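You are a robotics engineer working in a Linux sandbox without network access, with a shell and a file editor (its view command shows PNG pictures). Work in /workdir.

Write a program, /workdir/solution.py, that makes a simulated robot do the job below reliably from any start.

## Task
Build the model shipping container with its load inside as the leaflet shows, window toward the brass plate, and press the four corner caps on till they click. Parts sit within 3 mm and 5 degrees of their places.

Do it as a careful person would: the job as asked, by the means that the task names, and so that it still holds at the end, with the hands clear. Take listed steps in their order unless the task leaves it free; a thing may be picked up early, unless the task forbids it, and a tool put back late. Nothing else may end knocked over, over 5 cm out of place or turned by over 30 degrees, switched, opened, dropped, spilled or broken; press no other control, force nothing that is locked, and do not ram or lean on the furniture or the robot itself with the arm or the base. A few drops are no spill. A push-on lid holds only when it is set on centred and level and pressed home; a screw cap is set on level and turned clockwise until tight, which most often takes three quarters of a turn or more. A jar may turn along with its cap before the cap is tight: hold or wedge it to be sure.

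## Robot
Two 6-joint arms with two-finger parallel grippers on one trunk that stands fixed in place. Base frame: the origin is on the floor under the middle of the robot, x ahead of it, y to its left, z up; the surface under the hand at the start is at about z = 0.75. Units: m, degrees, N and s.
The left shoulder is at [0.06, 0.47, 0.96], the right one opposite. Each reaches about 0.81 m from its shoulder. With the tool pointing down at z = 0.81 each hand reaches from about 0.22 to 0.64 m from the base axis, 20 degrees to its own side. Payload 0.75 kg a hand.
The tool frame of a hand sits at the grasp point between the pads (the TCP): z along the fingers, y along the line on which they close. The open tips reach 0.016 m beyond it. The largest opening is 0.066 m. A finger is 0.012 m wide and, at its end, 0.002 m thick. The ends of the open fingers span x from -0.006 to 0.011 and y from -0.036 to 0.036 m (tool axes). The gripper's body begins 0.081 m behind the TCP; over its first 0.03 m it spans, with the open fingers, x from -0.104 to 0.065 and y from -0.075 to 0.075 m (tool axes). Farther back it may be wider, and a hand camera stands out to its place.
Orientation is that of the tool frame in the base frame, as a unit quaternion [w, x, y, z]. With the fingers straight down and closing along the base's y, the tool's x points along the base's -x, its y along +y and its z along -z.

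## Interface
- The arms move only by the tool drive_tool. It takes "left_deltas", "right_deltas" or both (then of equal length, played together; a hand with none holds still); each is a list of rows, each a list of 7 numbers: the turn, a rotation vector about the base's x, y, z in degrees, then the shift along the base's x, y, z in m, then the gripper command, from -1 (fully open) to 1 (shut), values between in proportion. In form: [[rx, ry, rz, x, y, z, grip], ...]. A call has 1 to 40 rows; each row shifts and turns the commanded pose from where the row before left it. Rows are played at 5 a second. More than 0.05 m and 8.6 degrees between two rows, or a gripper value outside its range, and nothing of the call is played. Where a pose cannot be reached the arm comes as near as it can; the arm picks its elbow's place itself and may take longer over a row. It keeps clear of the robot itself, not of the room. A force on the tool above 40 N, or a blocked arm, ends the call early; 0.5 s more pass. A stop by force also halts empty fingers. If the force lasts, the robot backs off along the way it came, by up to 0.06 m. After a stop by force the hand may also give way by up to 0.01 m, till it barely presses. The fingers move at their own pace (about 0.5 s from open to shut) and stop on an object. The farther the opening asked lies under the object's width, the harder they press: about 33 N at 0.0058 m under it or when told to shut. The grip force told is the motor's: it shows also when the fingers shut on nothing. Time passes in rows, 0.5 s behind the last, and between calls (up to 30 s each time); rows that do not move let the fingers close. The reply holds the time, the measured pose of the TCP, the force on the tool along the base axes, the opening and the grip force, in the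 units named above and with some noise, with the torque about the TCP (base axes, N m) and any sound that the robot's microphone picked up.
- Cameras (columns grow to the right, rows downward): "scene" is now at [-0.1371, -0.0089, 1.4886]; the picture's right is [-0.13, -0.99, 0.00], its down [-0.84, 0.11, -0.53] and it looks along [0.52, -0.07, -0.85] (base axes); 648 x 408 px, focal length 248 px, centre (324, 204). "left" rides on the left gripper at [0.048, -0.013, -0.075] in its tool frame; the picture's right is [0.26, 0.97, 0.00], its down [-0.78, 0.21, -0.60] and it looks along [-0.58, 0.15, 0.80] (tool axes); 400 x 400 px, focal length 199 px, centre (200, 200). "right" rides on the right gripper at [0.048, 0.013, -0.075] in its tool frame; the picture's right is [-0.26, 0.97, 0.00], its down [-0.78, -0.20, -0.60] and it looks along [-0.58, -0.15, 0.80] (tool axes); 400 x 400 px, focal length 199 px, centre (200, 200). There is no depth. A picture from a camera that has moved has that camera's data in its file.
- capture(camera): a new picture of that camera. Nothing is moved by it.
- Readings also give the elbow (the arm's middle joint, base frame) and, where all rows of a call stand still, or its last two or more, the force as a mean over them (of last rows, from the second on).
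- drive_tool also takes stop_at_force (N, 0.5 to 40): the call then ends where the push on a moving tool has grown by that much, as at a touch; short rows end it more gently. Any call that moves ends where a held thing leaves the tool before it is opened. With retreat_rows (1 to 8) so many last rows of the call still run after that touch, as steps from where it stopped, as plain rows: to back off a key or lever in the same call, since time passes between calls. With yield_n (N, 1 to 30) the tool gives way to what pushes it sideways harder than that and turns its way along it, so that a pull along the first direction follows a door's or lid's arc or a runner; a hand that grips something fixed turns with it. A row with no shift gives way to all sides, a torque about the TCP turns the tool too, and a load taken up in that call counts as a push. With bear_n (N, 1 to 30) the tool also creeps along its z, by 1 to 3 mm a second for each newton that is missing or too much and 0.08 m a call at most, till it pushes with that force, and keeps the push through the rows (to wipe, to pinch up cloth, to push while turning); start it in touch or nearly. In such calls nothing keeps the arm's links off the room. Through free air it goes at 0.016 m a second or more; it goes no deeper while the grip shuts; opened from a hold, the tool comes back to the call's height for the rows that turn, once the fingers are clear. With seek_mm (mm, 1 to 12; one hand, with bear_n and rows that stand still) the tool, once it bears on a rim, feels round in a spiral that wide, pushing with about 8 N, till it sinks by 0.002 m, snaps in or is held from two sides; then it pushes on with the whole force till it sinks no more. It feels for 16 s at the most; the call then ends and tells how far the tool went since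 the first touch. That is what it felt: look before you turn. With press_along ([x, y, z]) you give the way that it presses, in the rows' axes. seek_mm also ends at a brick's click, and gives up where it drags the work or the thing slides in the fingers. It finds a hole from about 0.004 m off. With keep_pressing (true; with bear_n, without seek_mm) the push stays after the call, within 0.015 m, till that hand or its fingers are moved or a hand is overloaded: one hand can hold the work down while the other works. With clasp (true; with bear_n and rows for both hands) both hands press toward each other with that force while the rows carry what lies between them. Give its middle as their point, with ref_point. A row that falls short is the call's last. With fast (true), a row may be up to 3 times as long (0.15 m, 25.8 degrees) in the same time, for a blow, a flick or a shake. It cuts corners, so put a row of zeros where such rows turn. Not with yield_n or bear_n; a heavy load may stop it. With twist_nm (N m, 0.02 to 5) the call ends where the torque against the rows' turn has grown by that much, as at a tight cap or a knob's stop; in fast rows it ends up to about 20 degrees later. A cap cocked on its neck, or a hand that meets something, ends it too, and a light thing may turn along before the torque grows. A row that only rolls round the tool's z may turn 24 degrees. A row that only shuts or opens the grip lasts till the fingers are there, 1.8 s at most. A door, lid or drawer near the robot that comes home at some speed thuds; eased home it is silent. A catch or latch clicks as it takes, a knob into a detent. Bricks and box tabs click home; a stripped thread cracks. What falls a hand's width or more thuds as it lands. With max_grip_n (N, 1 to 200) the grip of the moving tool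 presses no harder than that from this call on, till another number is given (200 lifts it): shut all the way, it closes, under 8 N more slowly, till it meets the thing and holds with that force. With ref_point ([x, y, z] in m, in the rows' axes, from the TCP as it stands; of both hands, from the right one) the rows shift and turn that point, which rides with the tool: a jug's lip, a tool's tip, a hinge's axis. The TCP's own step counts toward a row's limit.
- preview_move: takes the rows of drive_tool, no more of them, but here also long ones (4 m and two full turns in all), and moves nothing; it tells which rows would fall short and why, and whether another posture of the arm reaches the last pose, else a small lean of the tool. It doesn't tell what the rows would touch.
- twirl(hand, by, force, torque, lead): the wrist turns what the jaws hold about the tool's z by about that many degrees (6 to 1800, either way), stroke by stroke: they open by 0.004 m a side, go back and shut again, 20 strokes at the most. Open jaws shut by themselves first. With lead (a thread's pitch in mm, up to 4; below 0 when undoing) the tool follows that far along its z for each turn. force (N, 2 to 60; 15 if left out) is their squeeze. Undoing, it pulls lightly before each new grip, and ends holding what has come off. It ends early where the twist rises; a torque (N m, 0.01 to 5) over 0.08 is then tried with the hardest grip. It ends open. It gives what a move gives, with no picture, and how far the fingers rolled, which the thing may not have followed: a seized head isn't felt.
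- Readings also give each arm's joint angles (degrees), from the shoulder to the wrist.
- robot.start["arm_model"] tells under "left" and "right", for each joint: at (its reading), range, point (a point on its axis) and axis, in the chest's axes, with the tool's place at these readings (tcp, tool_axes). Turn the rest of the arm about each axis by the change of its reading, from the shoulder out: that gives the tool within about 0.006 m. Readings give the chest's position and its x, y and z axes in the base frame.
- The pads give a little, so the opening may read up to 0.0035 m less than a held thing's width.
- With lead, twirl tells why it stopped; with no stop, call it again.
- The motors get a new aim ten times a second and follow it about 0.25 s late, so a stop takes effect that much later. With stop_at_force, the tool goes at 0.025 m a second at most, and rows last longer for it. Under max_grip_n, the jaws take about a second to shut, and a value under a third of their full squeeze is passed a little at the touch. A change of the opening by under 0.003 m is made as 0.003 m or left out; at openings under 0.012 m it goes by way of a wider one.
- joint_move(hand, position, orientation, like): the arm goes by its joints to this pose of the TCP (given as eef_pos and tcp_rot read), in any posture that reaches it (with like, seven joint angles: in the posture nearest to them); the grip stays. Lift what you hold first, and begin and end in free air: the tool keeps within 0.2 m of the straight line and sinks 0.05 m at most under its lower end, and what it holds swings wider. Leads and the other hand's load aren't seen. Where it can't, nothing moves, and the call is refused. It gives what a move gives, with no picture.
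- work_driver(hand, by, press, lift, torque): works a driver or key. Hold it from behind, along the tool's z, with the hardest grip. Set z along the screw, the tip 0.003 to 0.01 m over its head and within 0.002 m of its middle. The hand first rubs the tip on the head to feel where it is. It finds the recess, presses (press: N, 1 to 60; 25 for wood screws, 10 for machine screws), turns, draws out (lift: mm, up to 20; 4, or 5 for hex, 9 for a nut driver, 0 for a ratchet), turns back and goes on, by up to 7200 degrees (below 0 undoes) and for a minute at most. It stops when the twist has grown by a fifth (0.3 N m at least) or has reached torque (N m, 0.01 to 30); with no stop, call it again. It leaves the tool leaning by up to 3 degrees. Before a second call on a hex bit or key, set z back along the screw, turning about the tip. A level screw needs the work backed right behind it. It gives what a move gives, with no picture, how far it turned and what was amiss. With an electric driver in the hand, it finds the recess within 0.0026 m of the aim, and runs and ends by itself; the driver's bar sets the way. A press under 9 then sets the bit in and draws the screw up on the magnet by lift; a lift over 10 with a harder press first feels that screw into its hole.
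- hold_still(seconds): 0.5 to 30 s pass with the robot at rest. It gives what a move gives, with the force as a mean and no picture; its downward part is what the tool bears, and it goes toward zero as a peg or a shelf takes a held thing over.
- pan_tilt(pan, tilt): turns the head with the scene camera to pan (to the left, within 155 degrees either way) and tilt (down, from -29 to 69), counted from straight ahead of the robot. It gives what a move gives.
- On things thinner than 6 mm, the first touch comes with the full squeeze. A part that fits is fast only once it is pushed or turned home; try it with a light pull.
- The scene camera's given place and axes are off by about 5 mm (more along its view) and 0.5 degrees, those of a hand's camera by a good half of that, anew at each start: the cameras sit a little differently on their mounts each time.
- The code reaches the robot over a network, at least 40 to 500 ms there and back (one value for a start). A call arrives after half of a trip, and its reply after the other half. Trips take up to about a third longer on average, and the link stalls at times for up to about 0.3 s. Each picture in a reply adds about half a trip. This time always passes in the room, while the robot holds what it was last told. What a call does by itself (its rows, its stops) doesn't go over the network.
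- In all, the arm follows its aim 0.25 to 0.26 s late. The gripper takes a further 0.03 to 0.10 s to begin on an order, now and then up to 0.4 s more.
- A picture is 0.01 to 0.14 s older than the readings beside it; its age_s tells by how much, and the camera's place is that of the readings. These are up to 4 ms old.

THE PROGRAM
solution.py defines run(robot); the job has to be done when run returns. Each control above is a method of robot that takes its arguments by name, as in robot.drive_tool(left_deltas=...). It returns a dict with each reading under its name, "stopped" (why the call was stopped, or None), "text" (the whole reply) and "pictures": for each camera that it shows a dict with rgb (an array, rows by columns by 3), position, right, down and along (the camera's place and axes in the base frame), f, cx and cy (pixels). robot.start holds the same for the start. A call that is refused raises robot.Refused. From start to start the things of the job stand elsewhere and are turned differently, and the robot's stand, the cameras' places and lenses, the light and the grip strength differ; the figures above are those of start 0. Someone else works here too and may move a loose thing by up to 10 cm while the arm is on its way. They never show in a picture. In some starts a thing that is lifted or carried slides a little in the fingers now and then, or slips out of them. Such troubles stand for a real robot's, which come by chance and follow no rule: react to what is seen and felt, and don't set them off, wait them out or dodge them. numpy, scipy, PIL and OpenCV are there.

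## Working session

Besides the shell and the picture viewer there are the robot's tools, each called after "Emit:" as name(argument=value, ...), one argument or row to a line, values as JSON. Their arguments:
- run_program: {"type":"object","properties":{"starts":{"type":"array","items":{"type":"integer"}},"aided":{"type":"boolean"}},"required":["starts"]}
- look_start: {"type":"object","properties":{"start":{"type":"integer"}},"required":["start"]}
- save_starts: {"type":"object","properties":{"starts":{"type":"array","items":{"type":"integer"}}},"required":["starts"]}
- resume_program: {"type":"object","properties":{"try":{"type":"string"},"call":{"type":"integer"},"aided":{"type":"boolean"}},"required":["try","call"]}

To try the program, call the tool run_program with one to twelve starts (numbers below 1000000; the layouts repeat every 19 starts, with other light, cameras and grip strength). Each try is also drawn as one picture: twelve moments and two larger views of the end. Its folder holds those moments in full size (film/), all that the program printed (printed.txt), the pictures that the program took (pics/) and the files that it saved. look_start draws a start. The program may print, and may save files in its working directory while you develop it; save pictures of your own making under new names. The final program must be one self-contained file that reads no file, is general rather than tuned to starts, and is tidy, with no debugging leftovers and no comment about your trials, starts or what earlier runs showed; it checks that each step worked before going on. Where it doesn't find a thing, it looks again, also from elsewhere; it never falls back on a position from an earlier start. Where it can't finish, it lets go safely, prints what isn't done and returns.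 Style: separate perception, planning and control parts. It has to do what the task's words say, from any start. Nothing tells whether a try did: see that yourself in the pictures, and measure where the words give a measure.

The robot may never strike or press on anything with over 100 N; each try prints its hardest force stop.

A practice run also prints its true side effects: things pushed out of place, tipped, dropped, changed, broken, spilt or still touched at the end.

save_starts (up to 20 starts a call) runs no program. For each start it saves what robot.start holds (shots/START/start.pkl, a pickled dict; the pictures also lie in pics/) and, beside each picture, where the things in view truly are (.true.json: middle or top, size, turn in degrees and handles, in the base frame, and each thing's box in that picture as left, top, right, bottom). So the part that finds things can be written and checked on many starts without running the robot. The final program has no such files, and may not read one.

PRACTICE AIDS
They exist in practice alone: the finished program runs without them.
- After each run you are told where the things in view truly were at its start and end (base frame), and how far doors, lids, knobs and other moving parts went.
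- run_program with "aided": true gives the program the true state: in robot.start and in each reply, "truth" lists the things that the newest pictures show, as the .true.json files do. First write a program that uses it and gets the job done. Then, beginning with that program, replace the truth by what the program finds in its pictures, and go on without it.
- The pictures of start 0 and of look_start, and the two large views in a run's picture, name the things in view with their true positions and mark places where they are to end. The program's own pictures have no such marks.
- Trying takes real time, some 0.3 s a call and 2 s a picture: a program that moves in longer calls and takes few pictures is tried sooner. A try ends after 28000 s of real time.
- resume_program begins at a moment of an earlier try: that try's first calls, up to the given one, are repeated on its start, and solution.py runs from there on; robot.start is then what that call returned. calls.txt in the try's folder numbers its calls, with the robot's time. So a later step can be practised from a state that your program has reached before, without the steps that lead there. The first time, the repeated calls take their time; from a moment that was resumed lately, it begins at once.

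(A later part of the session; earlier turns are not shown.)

```bash
cd /workdir && cat src/00_head.py src/10_shape.py src/20_kit.py
```

```text
"""Builds the model shipping container of the leaflet with two arms.

The file has five parts: geometry (poses, the kit, the arms), perception (pictures, a filter that
calibrates the arms and follows every part, the search for parts), planning (free space, grasps,
paths, where to slide the plinth), control (moves, grips, insertions) and the job itself.
Lengths are in metres and angles in radians unless a name says otherwise.
"""
import contextlib
import functools
import itertools

import cv2
import numpy as np
from scipy.linalg import block_diag
from scipy.optimize import linear_sum_assignment
from scipy.spatial import ConvexHull, cKDTree
from scipy.spatial.transform import Rotation

MM = 1e-3
DEG = np.pi / 180
X, Y, Z = np.eye(3)


class Trouble(Exception):
    """A step did not work out."""


class Moved(Trouble):
    """The model is not where it was."""


def note(*items):
    pass


# ======================================================================================
# Geometry: poses
# ======================================================================================

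def norm(v, axis=None):
    return np.linalg.norm(v, axis=axis)


def unit(v):
    return np.asarray(v, float) / max(norm(v), 1e-12)


def rot(vector):
    return cv2.Rodrigues(np.asarray(vector, float))[0]


def rot_vector(matrix):
    return Rotation.from_matrix(matrix[:3, :3]).as_rotvec()


def pose(position=(0, 0, 0), matrix=None):
    result = np.eye(4)
    result[:3, 3] = position
    if matrix is not None:
        result[:3, :3] = matrix
    return result


def turn(vector):
    return pose(matrix=rot(vector))


def flat_pose(x, y, z, yaw):
    return pose((x, y, z), rot(Z * yaw))


def shifted(frame, shift):
    """The frame moved by a shift given in the base frame."""
    return pose(frame[:3, 3] + shift, frame[:3, :3])


def inverse(frame):
    return pose(-frame[:3, :3].T @ frame[:3, 3], frame[:3, :3].T)


def apply(frame, points):
    return points @ frame[:3, :3].T + frame[:3, 3]


def yaw_of(frame):
    return np.arctan2(frame[1, 0], frame[0, 0])


def tilt_of(frame):
    return np.arccos(np.clip(frame[2, 2], -1, 1))


def nudge(frame, twist):
    """The frame after a small turn and shift along its own axes."""
    return frame @ pose(twist[3:], rot(twist[:3]))


def twist_between(first, second):
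    step = inverse(first) @ second
    return np.r_[rot_vector(step), step[:3, 3]]


def blend(first, second, share):
    return nudge(first, twist_between(first, second) * share)


def adjoint(frame):
    """Maps a twist along the frame's own axes to one in the base frame."""
    x, y, z = frame[:3, 3]
    result = np.zeros((6, 6))
    result[:3, :3] = result[3:, 3:] = frame[:3, :3]
    result[3:, :3] = np.array([[0, -z, y], [z, 0, -x], [-y, x, 0]]) @ frame[:3, :3]
    return result


def turn_onto(source, target):
    """The shortest rotation that takes one direction to another."""
    axis = np.cross(source, target)
    return rot(unit(axis) * np.arctan2(norm(axis), np.dot(source, target)))


def levelled(frame):
    """The rotation nearest to the frame's in which one of its axes stands upright."""
    upward = frame[:3, np.abs(frame[2, :3]).argmax()]
    return (turn_onto(upward * np.sign(upward[2]), Z) @ frame[:3, :3]).round(9)


# ======================================================================================
# Geometry: shapes
# ======================================================================================

def block(half_x, half_y, low, high, x=0, y=0):
    """A box in millimetres."""
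    return x - half_x, x + half_x, y - half_y, y + half_y, low, high, 1


def hollow(*measures):
    """A box that is cut out of what came before."""
    return block(*measures)[:6] + (0,)


class Shape:
    """A solid of boxes and upright cylinders, with points along the edges that a camera sees.

    Each row of `marks` holds a point, its edge's direction and the normals of the two faces there.
    """

    STEP = 1.5 * MM
    PIECE = 40 * MM

    def __init__(self, blocks=(), cylinders=(), holes=()):
        self.cylinders = np.array(cylinders, float).reshape(-1, 5) * MM
        self.boxes, chains = np.zeros((0, 2, 3)), []
        if len(blocks):
            grid, cells = self._cells(np.array(blocks, float))
            self.boxes = self._boxes(grid, cells) * MM
            chains = [self._line(*crease) for crease in self._creases(grid, cells)]
        for x, y, radius, low, high in self.cylinders:
            chains += [self._ring(x, y, radius, low, -Z), self._ring(x, y, radius, high, Z)]
        for x, y, radius, z in np.array(holes, float).reshape(-1, 4) * MM:
            chains.append(self._ring(x, y, radius, z, Z if z > 0 else -Z))
        self.marks = np.vstack(chains)
        self.order = np.concatenate([np.arange(len(chain)) - len(chain) // 2 for chain in chains])
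        pieces, first = [], 0
        for chain in chains:
            count = 4 if np.ptp(chain[:, 1], axis=0).any() else int(np.ceil(len(chain) * self.STEP / self.PIECE))
            pieces.append(first + np.arange(len(chain)) * count // len(chain))
            first += count
        self.pieces = np.concatenate(pieces)
        self.low, self.high = self.marks[:, 0].min(0), self.marks[:, 0].max(0)
        self.middle, self.radius = (self.low + self.high) / 2, norm(self.high - self.low) / 2
        self.corners = np.array(list(itertools.product(*zip(self.low, self.high))))

    @staticmethod
    def _cells(blocks):
        grid = [np.unique(blocks[:, 2 * a:2 * a + 2].round(5)) for a in range(3)]
        cells = np.zeros([len(g) + 1 for g in grid], int)
        for row in blocks:
            spans = [np.searchsorted(grid[a], row[2 * a:2 * a + 2].round(5)) + 1 for a in range(3)]
            cells[tuple(slice(*span) for span in spans)] = row[6]
        return grid, cells

    @staticmethod
    def _boxes(grid, cells):
        left, boxes = cells > 0, []
        for low in np.argwhere(left):
            if left[tuple(low)]:
                high = low + 1
                for axis in (2, 1, 0):
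                    step = np.eye(3, dtype=int)[axis]
                    while left[tuple(map(slice, low, high + step))].all():
                        high = high + step
                left[tuple(map(slice, low, high))] = False
                boxes.append([[grid[a][end[a] - 1] for a in range(3)] for end in (low, high)])
        return np.array(boxes)

    @staticmethod
    def _creases(grid, cells):
        """The ends of each outer edge, and the normals of its two faces."""
        for a, b, c in ((0, 1, 2), (1, 2, 0), (2, 0, 1)):
            view = cells.transpose(b, c, a)
            outward = [(np.eye(3)[b] * u, np.eye(3)[c] * v) for u in (1, -1) for v in (1, -1)]
            for i, j in np.ndindex(len(grid[b]), len(grid[c])):
                around = view[i:i + 2, j:j + 2].reshape(4, -1)
                steps = np.diff((around.sum(0) == 1).astype(int))
                for start, end in zip(np.flatnonzero(steps > 0), np.flatnonzero(steps < 0)):
                    ends = np.zeros((2, 3))
                    ends[:, a], ends[:, b], ends[:, c] = grid[a][[start, end]], grid[b][i], grid[c][j]
                    yield (*(ends * MM), *outward[around[:, start + 1].argmax()])

    def _line(self, start, end, first, second):
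        count = max(1, int(norm(end - start) / self.STEP))
        marks = np.tile([start, unit(end - start), first, second], (count, 1, 1))
        marks[:, 0] += (np.arange(count)[:, None] + 0.5) / count * (end - start)
        return marks

    def _ring(self, x, y, radius, z, face):
        angles = np.linspace(0, 2 * np.pi, max(12, int(2 * np.pi * radius / self.STEP)), endpoint=False)
        out = np.c_[np.cos(angles), np.sin(angles), 0 * angles]
        return np.stack([(x, y, z) + radius * out, np.cross(Z, out), out, 0 * out + face], 1)

    def _flank(self, cylinder, angle, spread=0.0):
        x, y, radius, low, high = cylinder
        foot = (x, y, 0) + radius * rot(Z * angle)[:, 0]
        return self._line(foot + Z * low, foot + Z * high, *[rot(Z * (angle + d))[:, 0] for d in (-spread, spread)])

    def edges(self, eye, stride):
        """Every so many marks and their piece numbers, with the cylinders' outlines as the eye sees them."""
        keep = self.order % stride == 0
        marks, pieces = [self.marks[keep]], [self.pieces[keep]]
        for cylinder in self.cylinders:
            dx, dy = eye[:2] - cylinder[:2]
            if np.hypot(dx, dy) > 1.2 * cylinder[2]:
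                for sign in (-1, 1):
                    angle = np.arctan2(dy, dx) + sign * np.arccos(cylinder[2] / np.hypot(dx, dy))
                    marks.append(self._flank(cylinder, angle)[stride // 2::stride])
                    pieces.append(np.full(len(marks[-1]), self.pieces[-1] + len(marks)))
        return np.vstack(marks), np.concatenate(pieces)

    def sketch(self, count):
        """About so many marks for any view, and which of them show only as part of the outline."""
        flanks = [self._flank(cylinder, angle, 18 * DEG)
                  for cylinder in self.cylinders for angle in np.arange(10) * 36 * DEG]
        marks = np.vstack([self.marks] + flanks)
        chosen = np.unique((np.arange(count) + 0.5) * len(marks) // count).astype(int)
        return marks[chosen], chosen >= len(self.marks)

    def filling(self, count, depth):
        """So many points spread through the solid, at least that deep in it."""
        spread = (np.arange(1, 200 * count)[:, None] * [0.8191725, 0.6710436, 0.5497005]) % 1
        points = self.low + spread * (self.high - self.low)
        return points[self.distance(points) < -depth][:count]

    def hides(self, eye, points, margin=0.0):
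        """Whether the solid, grown by the margin, lies between the eye and each point."""
        rays = points - eye
        rays[np.abs(rays) < 1e-12] = 1e-12
        least = 0.05 * MM / norm(rays, 1)[:, None]
        hidden = np.zeros(len(points), bool)
        if len(self.boxes):
            enter, leave = 0.0, 1.0
            for a in range(3):
                first = (self.boxes[:, 0, a] - margin - eye[a]) / rays[:, a:a + 1]
                second = (self.boxes[:, 1, a] + margin - eye[a]) / rays[:, a:a + 1]
                enter = np.maximum(enter, np.minimum(first, second))
                leave = np.minimum(leave, np.maximum(first, second))
            hidden |= (leave - enter > least).any(1)
        for x, y, radius, low, high in self.cylinders:
            start = eye[:2] - (x, y)
            a, b = (rays[:, :2] ** 2).sum(1), rays[:, :2] @ start
            root = np.sqrt(np.maximum(b * b - a * (start @ start - (radius + margin - 0.02 * MM) ** 2), 0))
            first, second = (low - margin - eye[2]) / rays[:, 2], (high + margin - eye[2]) / rays[:, 2]
            enter = np.maximum(np.maximum((-b - root) / a, np.minimum(first, second)), 0)
            leave = np.minimum(np.minimum((-b + root) / a, np.maximum(first, second)), 1)
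            hidden |= leave - enter > least[:, 0]
        return hidden

    def distance(self, points):
        """How far each point is from the solid; below zero inside."""
        result = np.full(len(points), np.inf)
        if len(self.boxes):
            out = np.maximum(self.boxes[:, 0] - points[:, None], points[:, None] - self.boxes[:, 1])
            result = (norm(np.maximum(out, 0), 2) + np.minimum(out.max(2), 0)).min(1)
        for x, y, radius, low, high in self.cylinders:
            side = np.hypot(points[:, 0] - x, points[:, 1] - y) - radius
            end = np.maximum(low - points[:, 2], points[:, 2] - high)
            inside = np.minimum(np.maximum(side, end), 0)
            result = np.minimum(result, np.hypot(np.maximum(side, 0), np.maximum(end, 0)) + inside)
        return result


# ======================================================================================
# Geometry: the kit. Each origin is the middle of the thing's underside.
# ======================================================================================

TABLE = 0.75
RACK_FLOOR = TABLE + 4 * MM
RODS = [(x, y) for x in (-113, 113) for y in (-43, 43)]
ROD_TOP = 122 * MM


class Kind:
    """One sort of thing: how many there are, their colour and shape, and how they are gripped.

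    folds: in how many turns about its axis it looks alike (0 if it is round).
    cue: a colour and a height on the axis where that shows.
    tipped: by how many degrees it may lie tipped over. reversible: whether both ends are alike.
    grip: the height on the axis where the pads take it, and its width there, in millimetres.
    solid: a simpler shape to keep clear of. squeeze: the most force that the fingers may use, in newtons.
    """

    def __init__(self, name, count, colour, folds, shape, grip=(0, 0), cue=None, tipped=(), reversible=False,
                 solid=None, squeeze=200):
        self.name, self.count, self.colour, self.folds, self.shape = name, count, colour, folds, shape
        self.height, self.solid, self.reversible, self.squeeze = shape.high[2], solid or shape, reversible, squeeze
        self.grip_height, self.width = np.array(grip) * MM
        self.cue = cue or (colour, self.height / 2)
        self.sketches = {count: shape.sketch(count) for count in (60, 200)}
        self.filling, self.bulk = shape.filling(24, 1 * MM), self.solid.filling(24, 1 * MM)
        self.stances = [self.resting(rot(Y * angle * DEG)) for angle in (0, *tipped)]
        ends = [np.eye(4), pose(Z * self.height, rot(Y * np.pi))][:1 + reversible]
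        self.turns = np.array([end @ turn(Z * 2 * np.pi * share / (folds or 24))
                               for end in ends for share in range(folds or 24)])

    def resting(self, matrix):
        """The pose with that rotation in which the thing rests on the origin, its middle above it."""
        middle, lowest = matrix @ self.shape.middle, (self.shape.marks[:, 0] @ matrix[2]).min()
        return pose((-middle[0], -middle[1], -lowest if matrix[2, 2] < 1 else 0), matrix)


def panel(name, colour, half_length, frame=None):
    plate = block(half_length, 1.9, 0, 84)
    shape = Shape([plate, hollow(half_length - frame, 1.9, frame, 84 - frame)] if frame else [plate])
    kind = Kind(name, 1, colour, 2, shape, grip=(72, 3.8), cue=(colour, 80 * MM if frame else 50 * MM),
                solid=Shape([plate]), squeeze=22 if frame else 200)
    kind.rack = Shape([block(0.8 * half_length, 2.7, 8, 20, 0, y) for y in (-5.3, 5.3)])
    return kind


PLINTH = Kind("plinth", 1, "plinth", 2, Shape(
    [block(134.6, 65.5, 0.5, 12.7), block(121.9, 51.9, 12.7, 22.7)]
    + [hollow(25.8, 25.8, 17.7, 22.7, x, 0) for x in (-64, 0, 64)]
    + [block(2.85, 2.85, 22.7, 107.4, x, y) for x, y in RODS],
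    [(x, y, 2.8, 107.4, 121.5) for x, y in RODS]), cue=("plinth", 18 * MM))
ROD = Kind("rod", 4, "plinth", 4, Shape([block(2.85, 2.85, 22.7, 107.4)]), grip=(44, 5.7))
BOARD = Kind("board", 2, "wood", 2, Shape([block(150, 130, 0, 12)]))
PALLET = Kind("pallet", 3, "wood", 4, Shape([block(24.9, 24.9, 0, 16), hollow(18.85, 18.85, 11, 16)]),
              grip=(13.5, 49.8), tipped=(90, 180))
BIN = Kind("bin", 2, "green", 4, Shape(
    [block(18, 18, 0, 4.5), block(21.8, 21.8, 4.5, 33), hollow(18.85, 18.85, 29, 33)]),
    grip=(23, 43.6), tipped=(90, 180), squeeze=14)
MARBLE = Kind("marble block", 1, "white", 4, Shape([block(17.8, 17.8, 0, 46)]), grip=(33, 35.6), tipped=(90,),
              reversible=True)
DRUM = Kind("drum", 1, "red", 0, Shape(cylinders=[(0, 0, 17.6, 0, 48)]), grip=(33, 35.2), tipped=(90,),
            reversible=True)
POST = Kind("post", 4, "blue", 4, Shape(
    [block(8.85, 8.85, 0, 85), hollow(3.4, 3.4, 0, 85)]
    + [hollow(2.6, 2.25, 0, 85, 0, y) for y in (-6.75, 6.75)]
    + [hollow(2.25, 2.6, 0, 85, x, 0) for x in (-6.75, 6.75)]),
    grip=(70, 17.7), tipped=(90,), reversible=True, solid=Shape([block(8.85, 8.85, 0, 85)]))
POST.rack = Shape([block(3, 3, 0, 16)])
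SHORT_WALL, LONG_WALL = panel("short wall", "blue", 37.4), panel("long wall", "blue", 107.4)
DOOR, WINDOW = panel("door", "ivory", 37.4), panel("window", "sky", 107.4, frame=9)
ROOF = Kind("roof", 1, "blue", 2, Shape(
    [block(122, 52, 0, 4), block(30, 10, 4, 22)], holes=[(x, y, 3.4, 4) for x, y in RODS]),
    grip=(14, 20), cue=("yellow", 14 * MM))
CAP = Kind("cap", 4, "orange", 0, Shape(cylinders=[(0, 0, 8.35, 0, 13.5)]), grip=(8.7, 16.7), tipped=(90,))
WALLS = (SHORT_WALL, LONG_WALL, DOOR, WINDOW)
PARTS = (ROOF, LONG_WALL, WINDOW, SHORT_WALL, BIN, DRUM, POST, DOOR, MARBLE, CAP, PALLET)
```

```bash
cd /workdir && cat src/30_arm.py src/40_belief.py
```

```text
# ======================================================================================
# Geometry: the arms
# ======================================================================================

SIDES = {"left": 1, "right": -1}
UPPER_ARM, FOREARM, WRIST_TO_TOOL = np.array([0.06, 0, 0.3]), 0.3, 0.2
JOINT_RANGE = np.array([[-60, -60, 30, -150, 15, -170], [100, 67, 165, 150, 122, 170]]) * DEG
CAMERA_MOUNT = {"left": pose((0.0482, -0.0127, -0.0744), rot(np.array([-31.15, -23.95, 72.45]) * DEG)),
                "right": pose((0.0482, 0.0127, -0.0744), rot(np.array([-25.69, -33.38, 100.81]) * DEG))}
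WIDEST = 66 * MM
PADS = np.array([3, 0, 10]) * MM
# Sections through a finger along the tool's z: height, span in x and thickness, in millimetres.
FINGER = np.array([(16, -2, 8.5, 2), (-10, -8, 14, 8), (-44, -15, 23, 17), (-56, -17, 31, 20), (-72, -18, 28, 20)])


def about(axis, angles):
    """Rotation matrices about one of the three axes."""
    result = np.zeros(np.shape(angles) + (3, 3))
    b, c = (axis + 1) % 3, (axis + 2) % 3
    result[..., axis, axis] = 1
    result[..., b, b] = result[..., c, c] = np.cos(angles)
    result[..., c, b] = np.sin(angles)
    result[..., b, c] = -np.sin(angles)
    return result


class Chain:
    """The links of one arm, from the shoulder to the tool."""

    def __init__(self, side):
        self.side = side
        self.shoulder = np.array([0.06, 0.47 * side, 0.96])

    def forward(self, joints):
        """The tool's pose, and a point on each joint's axis with that axis."""
        upper = about(2, -self.side * joints[0]) @ about(1, joints[1])
        fore = upper @ about(1, joints[2] - np.pi / 2)
        bend = fore @ about(0, -self.side * joints[3]) @ about(1, joints[4])
        hand = bend @ about(0, -self.side * joints[5]) @ about(1, np.pi / 2)
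        elbow = self.shoulder + upper @ UPPER_ARM
        wrist = elbow + FOREARM * fore[:, 0]
        points = np.array([self.shoulder, self.shoulder, elbow, wrist, wrist, wrist])
        axes = np.array([-self.side * Z, upper[:, 1], upper[:, 1], -self.side * fore[:, 0], bend[:, 1],
                         -self.side * bend[:, 0]])
        return pose(wrist + WRIST_TO_TOOL * hand[:, 2], hand), points, axes

    def tool(self, joints):
        return self.forward(joints)[0]

    def jacobian(self, joints):
        """How each joint turns the tool and shifts the TCP, along the base's axes."""
        tool, points, axes = self.forward(joints)
        return np.c_[axes, np.cross(axes, tool[:3, 3] - points)].T

    def fit(self, joints, tool):
        """The joint angles that agree best with two rounded readings: of the joints and of the tool's pose."""
        first, weights = self.tool(joints), np.array([1, 1, 1, 17, 17, 17])
        error = np.r_[rot_vector(tool @ inverse(first)), (tool - first)[:3, 3]] * weights
        rows = self.jacobian(joints) * weights[:, None]
        return joints + np.linalg.solve(rows.T @ rows + np.eye(6), rows.T @ error)

    def solve(self, tools):
        """The joint angles for one or many tool poses, with the elbow up; a straight arm if too far."""
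        wrist = tools[..., :3, 3] - WRIST_TO_TOOL * tools[..., :3, 2] - self.shoulder
        reach, upper, offset = norm(wrist, -1), norm(UPPER_ARM), np.arctan2(UPPER_ARM[2], UPPER_ARM[0])
        azimuth = np.arctan2(wrist[..., 1], wrist[..., 0])
        lift = np.arccos(np.clip((upper ** 2 + reach ** 2 - FOREARM ** 2) / (2 * upper * reach), -1, 1))
        fold = np.arccos(np.clip((reach ** 2 - upper ** 2 - FOREARM ** 2) / (2 * upper * FOREARM), -1, 1))
        shoulder, elbow = offset - np.arcsin(wrist[..., 2] / reach) - lift, fold + np.pi / 2 - offset
        fore = about(2, azimuth) @ about(1, shoulder + elbow - np.pi / 2)
        rest = np.swapaxes(fore, -1, -2) @ tools[..., :3, :3] @ about(1, -np.pi / 2)
        return np.stack([-self.side * azimuth, shoulder, elbow,
                         -self.side * np.arctan2(rest[..., 1, 0], -rest[..., 2, 0]),
                         np.arccos(np.clip(rest[..., 0, 0], -1, 1)),
                         -self.side * np.arctan2(rest[..., 0, 1], rest[..., 0, 2])], -1)


def finger_corners(opening):
    """The corners of each of the two fingers, in the tool's frame."""
    corners = np.array([(x, y, z) for z, *span, thickness in FINGER for x in span for y in (0, thickness)]) * MM
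    return [(corners + Y * opening / 2) * (1, sign, 1) for sign in (1, -1)]


@functools.lru_cache(maxsize=None)
def gripper_shape(opening):
    """The gripper as the other arm meets and sees it, at an opening in whole millimetres."""
    fingers = [block(half, thickness / 2, low, high, x, sign * (opening + thickness) / 2) for sign in (-1, 1)
               for half, x, thickness, low, high in ((7, 3, 5, 3, 16), (11, 3, 8, -10, 3), (15, 4, 13, -27, -10))]
    body = [block(22, opening / 2 + 19, -70, -27, 5), block(20, 75, -105, -70, 2), block(86, 28, -130, -70, -18)]
    return Shape(fingers + body, [(0, 0, 42, -240, -105)])


FOREARM_SHAPE = Shape(cylinders=[(0, 0, 38, 0, 330)])


# ======================================================================================
# Perception: one Kalman filter over the arms' errors, the cameras' mounts and all things
# ======================================================================================

def spread(tilt, yaw, across, up):
    """Standard deviations for the six entries of a twist, from degrees and millimetres."""
    return np.array([tilt * DEG, tilt * DEG, yaw * DEG, across * MM, across * MM, up * MM])


class Frame:
    """A pose relative to a parent frame (None is the base), with its six entries in the filter."""

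    def __init__(self, parent, local):
        self.parent, self.local, self.slot = parent, local, None

    @property
    def pose(self):
        return self.local if self.parent is None else self.parent.pose @ self.local

    def jacobian(self, size):
        """How the filter's entries move this frame, as a twist in the base frame."""
        result = np.zeros((6, size)) if self.parent is None else self.parent.jacobian(size)
        result[:, self.slot] += adjoint(self.pose)
        return result

    def state(self):
        return self.local

    def correct(self, start, change):
        self.local = nudge(start, change)


class Thing(Frame):
    """A thing that is measured. worth: how well the pictures bore it out when it was found.

    sure: whether its place is known well. missed: how many pictures in a row have failed to show it there.
    width: how far apart the fingers are that hold it.
    """

    def __init__(self, kind, local):
        super().__init__(None, local)
        self.kind, self.shape, self.solid = kind, kind.shape, kind.solid
        self.worth, self.sure, self.missed, self.width = 0.0, False, 0, kind.width

    @property
    def middle(self):
        return apply(self.pose, self.shape.middle)


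class Fixture:
    """Something in the way that is not measured."""

    def __init__(self, shape, place):
        self.shape, self.solid, self.pose = shape, shape, place


class Linkage:
    """Where an arm's links put the tool, given the readings and the errors of its joints and base."""

    def __init__(self, chain):
        self.chain, self.joints, self.errors, self.slot = chain, np.zeros(6), np.zeros(9), None

    @property
    def pose(self):
        return self.pose_at(self.joints)

    def pose_at(self, joints):
        return shifted(self.chain.tool(joints + self.errors[:6]), self.errors[6:])

    def joints_for(self, tools):
        tools = np.array(tools)
        tools[..., :3, 3] -= self.errors[6:]
        return self.chain.solve(tools) - self.errors[:6]

    def jacobian(self, size):
        _, points, axes = self.chain.forward(self.joints + self.errors[:6])
        result = np.zeros((6, size))
        result[:, self.slot] = np.c_[np.c_[axes, np.cross(points + self.errors[6:], axes)].T, np.eye(6)[:, 3:]]
        return result

    def state(self):
        return self.errors

    def correct(self, start, change):
        self.errors = start + change


class Hand(Frame):
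    """The true tool frame: the linkage's, but for a small error that changes with the posture."""

    WOBBLE = spread(0.1, 0.1, 0.3, 0.3)

    def __init__(self, name):
        super().__init__(Linkage(Chain(SIDES[name])), np.eye(4))
        self.name, self.opening = name, WIDEST
        self.camera = Frame(self, CAMERA_MOUNT[name])

    def pose_at(self, joints):
        return self.parent.pose_at(joints) @ self.local

    def joints_for(self, tools):
        return self.parent.joints_for(tools @ inverse(self.local))

    def limbs(self):
        elbow, wrist = self.parent.chain.forward(self.parent.joints + self.parent.errors[:6])[1][2:4]
        return [Fixture(gripper_shape(round(self.opening / MM)), self.pose),
                Fixture(FOREARM_SHAPE, pose(wrist, turn_onto(Z, elbow - wrist)))]


class Belief:
    """What is known of the robot and the things, and how well."""

    def __init__(self):
        self.cov, self.members, self.things, self.fixtures = np.zeros((0, 0)), [], [], []
        self.table_sides = np.array([[-1.0, 0, 0.25]])
        self.hands = {name: Hand(name) for name in SIDES}
        for hand in self.hands.values():
            self.enter(hand.parent, np.r_[np.array([1.5, 1.2, 1.2, 2.2, 2.2, 2.2]) * DEG, [1.2 * MM] * 3])
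            self.enter(hand, hand.WOBBLE)
            self.enter(hand.camera, spread(0.35, 0.35, 2.5, 3))

    def enter(self, member, sigmas):
        size = len(self.cov)
        member.slot = slice(size, size + len(sigmas))
        self.cov = np.pad(self.cov, (0, len(sigmas)))
        self.members.append(member)
        self.reset(member, sigmas)
        return member

    def add(self, kind, place, sigmas):
        self.things.append(self.enter(Thing(kind, place), sigmas))
        return self.things[-1]

    def remove(self, thing):
        self.things.remove(thing)
        self.members.remove(thing)
        self.cov = np.delete(np.delete(self.cov, thing.slot, 0), thing.slot, 1)
        for member in self.members:
            if member.slot.start > thing.slot.start:
                member.slot = slice(member.slot.start - 6, member.slot.stop - 6)

    def save(self):
        return self.cov.copy(), list(self.things), [(member, member.state()) for member in self.members]

    def restore(self, saved):
        """Takes back the measurements made and the things added since the state was saved."""
        self.cov, self.things, self.members = saved[0].copy(), list(saved[1]), [member for member, _ in saved[2]]
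        for member, state in saved[2]:
            member.correct(state, np.zeros(member.slot.stop - member.slot.start))

    def all(self, kind):
        return [thing for thing in self.things if thing.kind is kind]

    def other(self, hand):
        return next(other for other in self.hands.values() if other is not hand)

    def held(self, hand):
        return next((thing for thing in self.things if thing.parent is hand), None)

    def bodies(self, hand=None):
        """All things and fixtures, and the arm that this hand may meet."""
        return self.things + self.fixtures + (self.other(hand).limbs() if hand else [])

    def table_room(self, points):
        """How far inside the table's edge each point lies."""
        return -(points[:, :2] @ self.table_sides[:, :2].T + self.table_sides[:, 2]).max(1)

    def reset(self, member, sigmas):
        self.cov[member.slot] = self.cov[:, member.slot] = 0
        self.loosen(member, sigmas)

    def loosen(self, member, sigmas, axes=None):
        """Adds doubt along the member's own axes, or along those of a pose in the base frame."""
        root = np.diag(sigmas) if axes is None else adjoint(inverse(member.pose) @ axes) * sigmas
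        self.cov[member.slot, member.slot] += root @ root.T

    def put(self, thing, parent, place, sigmas):
        """Takes the thing to be at that place in the base frame, riding on the parent."""
        thing.parent, thing.local = parent, place if parent is None else inverse(parent.pose) @ place
        self.reset(thing, sigmas)

    def reframe(self, thing, step):
        """Turns the frame of a thing by one of the turns that leave it looking the same."""
        change = np.eye(len(self.cov))
        change[thing.slot, thing.slot] = adjoint(inverse(step))
        thing.local, self.cov = thing.local @ step, change @ self.cov @ change.T

    def read(self, hand, joints, opening):
        """Takes new readings of an arm; the farther it went, the less is known of its wobble."""
        kept = np.exp(-norm((joints - hand.parent.joints) * [5, 5, 4, 2, 2, 1.5]))
        hand.parent.joints, hand.opening = joints, opening
        hand.local = blend(np.eye(4), hand.local, kept)
        self.cov[hand.slot] *= kept
        self.cov[:, hand.slot] *= kept
        self.loosen(hand, hand.WOBBLE * np.sqrt(1 - kept ** 2))

    def relation(self, frame, other):
        """How the filter's entries move the frame against another, as a twist along its own axes."""
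        size = len(self.cov)
        return adjoint(inverse(frame.pose)) @ (frame.jacobian(size) - (other.jacobian(size) if other else 0))

    def doubt(self, frame, other):
        rows = self.relation(frame, other)
        return rows @ self.cov @ rows.T

    def update(self, camera, measure, rounds, hints=()):
        """An iterated update. measure(round) gives (thing, information, pull) against the camera.

        Hints are (thing, twist) pairs: where a search found things, for the first round to start from.
        """
        starts, change = [member.state() for member in self.members], np.zeros(len(self.cov))
        shrink = 0
        for step in range(-1 if hints else 0, rounds):
            firm = np.diag(spread(0.3, 0.3, 0.3, 0.3) ** -2)
            found = [(thing, firm, firm @ twist) for thing, twist in hints] if step < 0 else measure(step)
            if not found:
                break
            rows = np.vstack([self.relation(thing, camera) for thing, _, _ in found])
            information = block_diag(*[item[1] for item in found])
            pull = np.concatenate([item[2] for item in found]) + information @ rows @ change
            reach = self.cov @ rows.T
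            gain = reach @ np.linalg.inv(np.eye(len(rows)) + information @ rows @ reach)
            change, shrink = gain @ pull, gain @ information @ reach.T
            for member, start in zip(self.members, starts):
                member.correct(start, change[member.slot])
        self.cov = self.cov - shrink
        self.cov = (self.cov + self.cov.T) / 2

    def pin(self, thing, place, sigmas, against=None):
        """Takes it as measured that the thing is at that place, with these errors along the base's axes."""
        axes = block_diag(place[:3, :3], place[:3, :3])
        information = axes.T @ np.diag(sigmas ** -2.0) @ axes
        self.update(against, lambda step: [(thing, information, information @ twist_between(thing.pose, place))], 2)
```

```bash
cd /workdir && cat src/80_move.py src/85_scout.py
```

```text
# ======================================================================================
# Control: the link to the robot, and moving one arm
# ======================================================================================

class Link:
    """Calls the robot and hands its readings on to the belief."""

    def __init__(self, robot, belief):
        self.robot, self.belief, self.clicks = robot, belief, 0
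        self.lenses, self.offsets = dict(robot.start["pictures"]), {name: [] for name in SIDES}
        self.read(robot.start)

    def call(self, control, **arguments):
        try:
            reply = getattr(self.robot, control)(**arguments)
        except self.robot.Refused as refusal:
            raise Trouble(f"{control} was refused ({refusal})") from None
        self.clicks += any(sound in reply["text"] for sound in ("click", "snap"))
        if "left_eef_pos" in reply:
            self.read(reply)
        return reply

    def read(self, reply):
        for name, hand in self.belief.hands.items():
            matrix = Rotation.from_quat(np.roll(reply[f"{name}_tcp_rot"], -1)).as_matrix()
            joints = np.delete(reply[f"{name}_joint angles"], 2) * DEG
            joints = hand.parent.chain.fit(joints, pose(reply[f"{name}_eef_pos"], matrix))
            self.belief.read(hand, joints, reply[f"{name}_gripper_width"])

    def capture(self, name):
        """A picture. A hand camera's place tells whether the arm has crept since its last reading."""
        data = self.lenses[name] = self.call("capture", camera=name)["pictures"][name]
        if name in SIDES:
            hand, tool = self.belief.hands[name], camera_pose(data) @ inverse(CAMERA_MOUNT[name])
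            read = hand.parent.chain.tool(hand.parent.joints)
            self.offsets[name].append(np.r_[twist_between(tool, read)[:3], (read - tool)[:3, 3]])
            offset = np.median(self.offsets[name], 0)
            tool = shifted(tool @ turn(offset[:3]), offset[3:])
            self.belief.read(hand, hand.parent.chain.solve(tool), hand.opening)
        return data


def eased(rows):
    """Shares of a way that takes so many rows at full speed, with a gentle start and end."""
    count = np.arange(int(np.ceil(rows)) + 2) + 0.5
    speeds = np.minimum(np.minimum(count, count[::-1]) / 2, 1)
    return np.cumsum(speeds) / speeds.sum()


class Arm:
    """Moves one arm. A joint stays off its command by a lag that depends on which way it turns.

    LAGS holds these for both ways, and SAGS what gravity adds to them for each metre of lever.
    """

    LAGS = np.array([[-0.15, -0.27, 0.03, -0.14, -0.13, -0.18], [0.12, 0, 0.73, 0.2, 0.3, 0.13]]) * DEG
    SAGS = np.array([[0, 1.36, 0, 2.9, 1.3, 0], [0, 4.1, 0, 2.9, 1.3, 0]]) * DEG
    SCATTER = np.array([0.08, 0.14, 0.17, 0.11, 0.15, 0.13]) * DEG
    STIFFNESS = np.array([58, 260, 240, 80, 90, 9])
    CHOICES = np.array(list(itertools.product((0, 1), repeat=6))[1:])

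    def __init__(self, link, space, hand):
        self.link, self.space, self.hand, self.chain = link, space, hand, hand.parent.chain
        self.learnt, self.aim, self.sent, self.grip = np.zeros((2, 6)), None, None, -1.0
        self.home = self.chain.solve(pose((0.36, 0.5 * self.chain.side, 1.05), DOWN))

    @property
    def joints(self):
        return self.hand.parent.joints

    def band(self, joints):
        """The command under which the joints rest at these angles, and by how much it can vary."""
        tool, points, axes = self.chain.forward(joints)
        levers = np.cross(np.repeat([points[3], tool[:3, 3]], 3, 0) - points, axes)[:, 2]
        forward, backward = self.LAGS + self.SAGS * levers + self.learnt
        return joints - (backward + forward) / 2, (backward - forward) / 2

    def jump(self, joints):
        """Goes by the robot's own joint move, after which the command is known exactly."""
        self.aim = self.band(joints)[0]
        self.sent = self.chain.tool(self.aim)
        self.link.call("joint_move", hand=self.hand.name, position=self.sent[:3, 3].tolist(),
                       orientation=np.roll(Rotation.from_matrix(self.sent[:3, :3]).as_quat(), 1).tolist(),
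                       like=np.insert(self.aim / DEG, 2, 0).tolist())

    def rows_to(self, start, end):
        """Rows are taken in rounded numbers, so each makes up for what the last one left."""
        tool = self.chain.tool(end)
        turned, shift = (rot_vector(tool @ inverse(self.sent)) / DEG).round(2), (tool - self.sent)[:3, 3].round(4)
        if norm(turned) < 8.4 and norm(shift) < 0.049:
            self.sent = pose(self.sent[:3, 3] + shift, rot(turned * DEG) @ self.sent[:3, :3])
            return [np.r_[turned, shift, self.grip].tolist()]
        return self.rows_to(start, (start + end) / 2) + self.rows_to((start + end) / 2, end)

    def command(self, aims, **options):
        """Plays commanded joint angles, one to a row."""
        rows = [row for start, end in zip([self.aim, *aims], aims) for row in self.rows_to(start, end)]
        self.aim = aims[-1]
        for first in range(0, len(rows), 40):
            options[f"{self.hand.name}_deltas"] = rows[first:first + 40]
            stop = self.link.call("drive_tool", **options)["stopped"]
            if stop:
                with contextlib.suppress(Trouble):
                    self.jump(self.joints)
                raise Trouble(f"the {self.hand.name} arm was stopped ({stop})")

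    def bend(self, force):
        """How far the commands must lead the joints for the tool to exert that force."""
        return force @ self.chain.jacobian(self.joints)[3:] / self.STIFFNESS

    def follow(self, path, force=None, relax=True):
        """Takes the joints along a path. Give a force (or zeros) wherever the tool may touch something."""
        steps = np.diff([self.joints, *path], axis=0)
        ways = np.clip(steps / (0.004 * DEG), -1, 1) * (np.abs(steps).sum(0) > 0.02 * DEG)
        rests, halves = np.swapaxes([self.band(joints) for joints in (self.joints, *path)], 0, 1)
        leads = ways * halves[1:] + (0 if force is None else self.bend(force))
        aims = rests[1:] + leads
        self.command([rests[0] + 0.7 * leads[0], *aims, aims[-1], aims[-1]] + [rests[-1]] * relax)
        if force is None:
            way = ways[-1] * (np.abs(steps[-3:].sum(0)) > 0.08 * DEG)
            error = np.clip(self.joints - path[-1], -0.4 * DEG, 0.4 * DEG)
            self.learnt = 0.97 * self.learnt + (0.12 * np.abs(way) + 0.06 * np.array([way, -way])) * error

    def relax(self):
        self.command([self.band(self.joints)[0]] * 2)

    def travel(self, goal):
        """Goes to these joint angles, around whatever is in the way."""
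        path = [self.joints]
        for stop in self.space.route(self.hand, goal):
            tools = [self.chain.tool(joints) for joints in np.linspace(path[-1], stop, 5)]
            twists = np.array([twist_between(first, second) for first, second in zip(tools, tools[1:])])
            rows = 4 * max(norm(twists[:, :3], 1).max() / (7.5 * DEG), norm(twists[:, 3:], 1).max() / (40 * MM))
            if rows > 0.02:
                path += list(path[-1] + eased(rows)[:, None] * (stop - path[-1]))
        if len(path) > 1:
            self.follow(np.array(path[1:]))

    def park(self):
        if norm(self.joints - self.home) > 8 * DEG:
            self.travel(self.home)

    def line(self, tool, stride):
        start = self.hand.pose
        twist = twist_between(start, tool)
        shares = eased(max(norm(twist[3:]) / stride, norm(twist[:3]) / (4 * DEG)))
        path = self.hand.joints_for(np.array([nudge(start, twist * share) for share in shares]))
        if not np.isfinite(strain(path, 6 * DEG)).all():
            raise Trouble(f"the {self.hand.name} arm does not reach")
        return path

    def straight(self, tool, stride=12 * MM, force=None):
        self.follow(self.line(tool, stride), force)

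    def rise(self, shift):
        """Moves clear of what the tool may touch, as far along the shift as the arm reaches."""
        tools = np.array([shifted(self.hand.pose, shift * share) for share in np.linspace(1, 0, 9)])
        self.straight(tools[np.isfinite(strain(self.hand.joints_for(tools), 6 * DEG)).argmax()], 8 * MM, np.zeros(3))

    def trim(self, goal, local, tolerances, force=None):
        """One small move of a frame that rides on the tool, by those joints whose scatter is worth it."""
        now = self.hand.pose @ local
        error = twist_between(now, goal) / tolerances
        rows = adjoint(inverse(shifted(now, -self.hand.pose[:3, 3]))) @ self.chain.jacobian(self.joints)
        rows = rows / tolerances[:, None] * self.CHOICES[:, None]
        across = rows.transpose(0, 2, 1)
        steps = np.linalg.solve(across @ rows + np.eye(6) / (3 * DEG) ** 2, (across @ error)[..., None])
        costs = ((error - (rows @ steps)[..., 0]) ** 2).sum(1) + ((rows * self.SCATTER) ** 2).sum((1, 2))
        self.follow(self.joints + steps[costs.argmin()].T, force)

    def settle(self, goal, local, tolerances, tries):
        """Brings a frame that rides on the tool within the tolerances of the goal, if so many moves do it."""
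        for _ in range(tries):
            error = np.abs(twist_between(self.hand.pose @ local, goal))
            if (error < tolerances).all():
                break
            if norm(error[3:]) > 5 * MM or norm(error[:3]) > 2.5 * DEG:
                self.straight(goal @ inverse(local), 8 * MM)
            else:
                self.trim(goal, local, tolerances)
        note("settled", _, twist_between(goal, self.hand.pose @ local) / spread(1, 1, 1, 1))

    def swung(self, joints, local, drop):
        """The joints after the shoulder alone, which adds no scatter sideways, has lowered a frame on the tool."""
        point = (self.hand.pose_at(joints) @ local)[:3, 3]
        rate = np.cross(self.chain.forward(joints)[2][1], point - self.chain.shoulder)[2]
        return joints - np.eye(6)[1] * drop / rate

    def swing(self, local, drop, force=None):
        self.follow(np.linspace(self.joints, self.swung(self.joints, local, drop), 4)[1:], force)

    def drag(self, tools):
        """Follows the tool poses against a drag, which it learns on the way."""
        force = 6 * unit((tools[-1] - tools[0])[:3, 3])
        for part in np.array_split(self.hand.joints_for(np.array(tools[1:] + tools[-1:] * 4)), len(tools) // 4 + 1):
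            self.follow(part, force, relax=False)
            rows = self.chain.jacobian(self.joints)[3:] / np.sqrt(self.STIFFNESS)
            behind = (self.chain.tool(part[-1]) - self.chain.tool(self.joints))[:3, 3]
            force = force + 0.6 * np.linalg.solve(rows @ rows.T, behind)
            note("drag", behind / MM, force)
            if norm(force) > 26:
                break
        self.relax()

    def open(self, width):
        if abs(self.hand.opening - width) > 1.5 * MM or self.grip == 1:
            self.grip = max(1 - 2 * float(width) / WIDEST, -1.0)
            self.command([self.aim] * 2)

    def shut(self, squeeze=200):
        self.grip = 1.0
        self.command([self.aim] * (3 if squeeze > 30 else 8), max_grip_n=squeeze)

    def holds(self, width):
        return self.grip == 1 and max(width - 4.5 * MM, width / 2) < self.hand.opening < width + 2 * MM


# ======================================================================================
# Control: looking
# ======================================================================================

class Scout:
    """Moves the cameras to where they tell most, and keeps track of the things."""

    PATCH = np.mgrid[-0.06:0.07:0.03, -0.06:0.07:0.03, 0:0.05:0.04].reshape(3, -1).T

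    def __init__(self, link, space, arms):
        self.link, self.space, self.arms, self.belief = link, space, arms, space.belief
        self.sight = Sight(self.belief)
        self.finder, self.viewer, self.plinth, self.brass = Finder(self.sight), Viewer(space), None, 0
        self.head_angles, self.strictness = [(0, 55), (-12, 50), (12, 50)], 1.0

    def hand_for(self, point):
        return self.belief.hands["left" if point[1] > -0.03 else "right"]

    def snap(self, hand):
        return self.sight.picture(self.link.capture(hand.name), hand)

    def go_and_look(self, hand, target, points, distances, **wishes):
        """Takes a hand to the best place to see the points from."""
        sample = Picture(self.link.lenses[hand.name], hand.camera, hand)
        self.arms[hand].travel(self.viewer.choose(sample, target, points, distances, **wishes))

    def clear(self, hand):
        """Parks a hand, unless it holds something. The other one goes first if it hangs over it."""
        other = self.belief.other(hand)
        offset = (other.pose - hand.pose)[:3, 3]
        if not self.belief.held(hand):
            if offset[2] > 0 and norm(offset) < 0.3 and not self.belief.held(other):
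                with contextlib.suppress(Trouble):
                    self.arms[other].park()
            self.arms[hand].park()

    def view(self, hand, target, points, distances, **wishes):
        """A picture from the best place to see the points from, by the other hand if that one is not free."""
        hand = self.belief.other(hand) if self.belief.held(hand) else hand
        self.clear(self.belief.other(hand))
        self.go_and_look(hand, target, points, distances, **wishes)
        return self.snap(hand)

    def overview(self):
        """A picture of the whole table, each from a slightly different angle."""
        for hand in self.arms:
            self.clear(hand)
        pan, tilt = self.head_angles.pop(0)
        self.head_angles.append((pan, tilt))
        self.link.call("pan_tilt", pan=pan, tilt=tilt)
        return self.sight.picture(self.link.capture("scene"))

    def model(self):
        return [self.plinth] + [thing for thing in self.belief.things if thing.parent is self.plinth and thing.sure]

    def view_plinth(self, hand, **wishes):
        """A picture of the whole model, or None. If that is not about where it was, it is searched for."""
        before, points = self.plinth.pose, apply(self.plinth.pose, PLINTH.sketches[60][0][:, 0])
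        picture = self.view(hand, apply(before, Z * 30 * MM), points, (0.19, 0.23), high=True, **wishes)
        for look, doubt in (None, 0.02), (None, 0.25), (lambda: picture, 1), (self.overview, 1):
            found = look and min(self.finder.plinth(look()) @ PLINTH.turns, key=lambda place: norm(place - before))
            saved = self.belief.save()
            if look:
                self.belief.put(self.plinth, None, found, spread(0.03, 0, 0, 0.3))
            self.belief.loosen(self.plinth, doubt * spread(0, 3, 10, 0))
            with self.sight.being_strict():
                fit, count = share_fitting(self.sight.observe(picture, self.model()).values())
            if fit > Sight.CLEAR and count > 150:
                self.brass += self.finder.brass_side(self.plinth, picture)
                return picture
            self.belief.restore(saved)
        return None

    def locate_plinth(self, hand):
        """Measures the model anew, and gives the picture."""
        for roll in 0, 60, -60, 0:
            with contextlib.suppress(Trouble):
                picture = self.view_plinth(hand, near=np.eye(6)[5] * roll * DEG if roll else None)
                if picture:
                    return picture
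            hand = self.belief.other(hand)
        raise Trouble("the plinth is not to be made out")

    def calibrate(self, hand):
        """Looks at the plinth with the wrist turned in several ways, which tells the errors of the arm."""
        pictures = []
        for forearm, roll in [(0, 0), (-35, -70), (35, -30), (35, 90), (-35, 40)] * 2:
            picture = self.view_plinth(hand, earlier=pictures, near=np.array([0, 0, 0, forearm, 0, roll]) * DEG)
            pictures += [picture] if picture else []
            if len(pictures) == 5:
                return pictures
        raise Trouble(f"the {hand.name} camera does not make out the plinth")

    def sweep(self, spots, earlier=()):
        """Pictures of the table around the spots, as far as they can be had."""
        pictures = []
        for spot in spots:
            with contextlib.suppress(Trouble):
                pictures.append(self.view(self.hand_for(spot), spot, spot + self.PATCH, (0.16, 0.2), high=True,
                                          earlier=[*earlier, *pictures]))
                self.sight.observe(pictures[-1])
        return pictures

    def survey(self):
        """Finds the plinth, calibrates both arms on it, and finds the boards and the parts."""
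        for arm in self.arms.values():
            arm.jump(arm.home)
        pictures = [self.overview()]
        self.plinth = self.belief.add(PLINTH, self.finder.plinth(pictures[0]), spread(0.03, 1.5, 8, 0.3))
        self.sight.observe(pictures[0])
        centre = self.plinth.middle
        self.space.zones.append(Fixture(LEAFLET, pose((centre[0] - 0.04, centre[1], TABLE))))
        for name, side in SIDES.items():
            pictures += self.calibrate(self.belief.hands[name])
            steps = np.array([(-7, -9), (7, -9), (7, 0), (7, 8), (-7, 8), (-7, 0)]) * (0.01, 0.01 * side)
            pictures += self.sweep(self.finder.wood_middle(pictures[0], centre, side) + np.c_[steps, [30 * MM] * 6])
        self.face_brass_plate()
        self.find_all(pictures, centre)

    def face_brass_plate(self):
        """Turns the plinth's frame so that the brass plate is on its -y side."""
        for hand, side in itertools.product(self.arms, (-1, 1)):
            if abs(self.brass) < 1.5:
                face = apply(self.plinth.pose, np.array([(x, 67 * side, 6) for x in range(-100, 101, 20)]) * MM)
                with contextlib.suppress(Trouble):
                    picture = self.view(hand, face[5], face, (0.16, 0.2, 0.24), facing=[self.plinth.pose[:3, 1]],
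                                        high=True)
                    self.track_plinth(picture)
                    self.brass += self.finder.brass_side(self.plinth, picture)
        note("brass", self.brass)
        if abs(self.brass) < 1.5:
            raise Trouble("the brass plate is nowhere to be seen")
        if self.brass > 0:
            self.belief.reframe(self.plinth, PLINTH.turns[1])

    def find_all(self, pictures, centre):
        area = Finder.AREA[::3]
        for side in SIDES.values():
            near = (np.abs(area[:, :2] - centre[:2] - (-0.04, 0.3 * side)) < (0.13, 0.14)).all(1)
            self.finder.find(pictures, BOARD, 1, area[near])
        self.finder.outline_table(pictures)
        for kind in PARTS:
            for thing in self.finder.find(pictures, kind, kind.count, self.finder.area()):
                thing.sure = self.convincing(thing) and tilt_of(thing.pose) < 8 * DEG
        for thing in [thing for thing in self.belief.things if thing.kind in PARTS and not self.convincing(thing)]:
            self.refind(thing)
        for kind in PARTS:
            while len(self.belief.all(kind)) < kind.count and self.search(kind):
                pass
        racked = [thing for thing in self.belief.things if thing.kind in WALLS + (POST,) and thing.pose[2, 2] > 0.9]
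        self.belief.fixtures += [Fixture(thing.kind.rack, thing.pose) for thing in racked]

    @staticmethod
    def convincing(thing):
        return thing is not None and thing.worth > (1.25 if thing.kind in WALLS else 1.45)

    def haunts(self, kind, near):
        """Groups of spots to look at for a thing: near the point given, where its colour shows, and everywhere."""
        if near is not None:
            yield np.r_[near[:2], TABLE + 20 * MM] + np.array([(-4, 0, 0), (3, 5, 0), (3, -5, 0)]) * 0.01
        scene = self.overview()
        self.sight.observe(scene)
        yield from self.finder.hints(scene, kind, 3)[:, None] + np.array([(-2, 0, 0), (2, 0, 0)]) * 0.01
        spots = np.mgrid[0.3:0.62:0.14, -0.56:0.6:0.14, 0:1].reshape(3, -1).T + Z * (TABLE + 20 * MM)
        spots = spots[self.belief.table_room(spots) > -30 * MM]
        rows = [spots[spots[:, 1] == y] for y in np.unique(spots[:, 1])]
        yield from sorted(rows, key=lambda row: abs(row[0, 1] - (0 if near is None else near[1])))

    def search(self, kind, near=None, doubtful=None):
        """Looks for one more thing of that kind. If none is convincing, the best of the doubtful ones is taken."""
        earlier = []
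        for spots in self.haunts(kind, near):
            pictures = self.sweep(spots)
            found = self.finder.find(pictures + earlier, kind, 1, self.finder.area(spots, 0.14))
            thing, earlier = self.inspect(found[0]) if found else None, pictures
            if self.convincing(thing):
                return thing
            if thing:
                self.belief.remove(thing)
                doubtful = max(thing, doubtful or thing, key=lambda thing: thing.worth)
        if doubtful:
            return self.inspect(self.belief.add(kind, doubtful.pose, spread(2, 2, 1.5, 1.5)))
        return None

    def inspect(self, thing):
        """Finds a loose part anew from close by. Gives None if it is not about there."""
        kind, middle, pictures = thing.kind, thing.middle, []
        points, distances = apply(thing.pose, kind.sketches[60][0][:, 0]), np.array([0.07, 0.1]) + kind.shape.radius
        for facing in [thing.pose[:3, 2]], None, [X, Y]:
            with contextlib.suppress(Trouble):
                pictures.append(self.view(self.hand_for(middle), middle, points, distances, earlier=pictures,
                                          facing=facing))
                self.sight.observe(pictures[-1], [other for other in self.belief.things if other is not thing])
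        self.belief.remove(thing)
        for found in self.finder.find(pictures, kind, 1, self.finder.area(middle[None], 0.11), askew=True):
            found.sure = norm(found.middle - middle) < 50 * MM
            return found
        return None

    def refind(self, thing):
        """Finds a loose part anew: first from close by, and if it is not there, farther and farther around."""
        found = self.inspect(thing)
        if self.convincing(found):
            return found
        if found:
            self.belief.remove(found)
        return self.search(thing.kind, thing.middle, found)

    def confirm(self, thing, hand):
        """Measures a part that is about to be taken. False if it is not about where it was.

        Less is asked of the fit each time that it has fallen short.
        """
        picture, tipped = self.snap(hand), tilt_of(thing.pose) > 4 * DEG or thing.kind in WALLS
        self.belief.loosen(thing, spread(2 * tipped, 3, 3, 1 * tipped), pose(thing.middle))
        bar = Sight.GOOD + self.strictness * (0.1 if thing.kind in WALLS else 0.28)
        thing.sure = share_fitting([self.sight.observe(picture).get(thing)])[0] > bar
        self.strictness = 1.0 if thing.sure else self.strictness / 2
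        if thing.sure and thing.parent is None:
            self.finder.settle(thing, [picture])
        return thing.sure

    def track_plinth(self, picture):
        """Absorbs a picture of the model, which may have been pushed a little, or moved. Gives the traces."""
        things, saved = [thing for thing in self.belief.things if not isinstance(thing.parent, Hand)], self.belief.save()
        for sigmas in spread(0, 0.1, 0.25, 0), spread(0, 2, 5, 0):
            self.belief.loosen(self.plinth, sigmas)
            traces = self.sight.observe(picture, things)
            fit, count = share_fitting(map(traces.get, self.model()))
            if (Sight.GOOD - fit) * count < 12:
                for thing, trace in traces.items():
                    thing.missed = 0 if trace.fit > Sight.GOOD else thing.missed + (len(trace.points) > 30)
                return traces
            self.belief.restore(saved)
        raise Moved("the model has been moved")

    def watch(self, thing, eyes):
        """Measures the model and a held part, which may have slid in the fingers, by the cameras of those hands."""
        pictures = [self.snap(hand) for hand in eyes]
        for picture in pictures:
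            self.track_plinth(picture)
        self.sight.follow(thing, pictures, thing.parent.pose @ pose(PADS))

    def post_lookout(self, thing):
        """Puts the free hand where it sees the lower corners of a held part. Gives the hands that see the part."""
        holder, marks = thing.parent, thing.shape.marks[:, 0]
        points, facing = apply(shifted(thing.pose, -8 * MM * Z), marks), None
        chosen = points[:, 2] < points[:, 2].min() + 10 * MM
        if thing.kind in WALLS + (ROOF,):
            chosen = (marks[:, 2] < 8 * MM) & (np.abs(marks[:, 0]) > thing.shape.high[0] - 15 * MM)
        else:
            facing = [holder.pose[:3, 1], 0.8 * np.cross(holder.pose[:3, 1], Z)]
        points = points[chosen][::chosen.sum() // 40 + 1] + (facing is not None) * 8 * MM * Z
        try:
            self.go_and_look(self.belief.other(holder), points.mean(0), points, (0.09, 0.13, 0.17, 0.22), facing=facing)
        except Trouble:
            return [holder]
        return [holder, self.belief.other(holder)]
```

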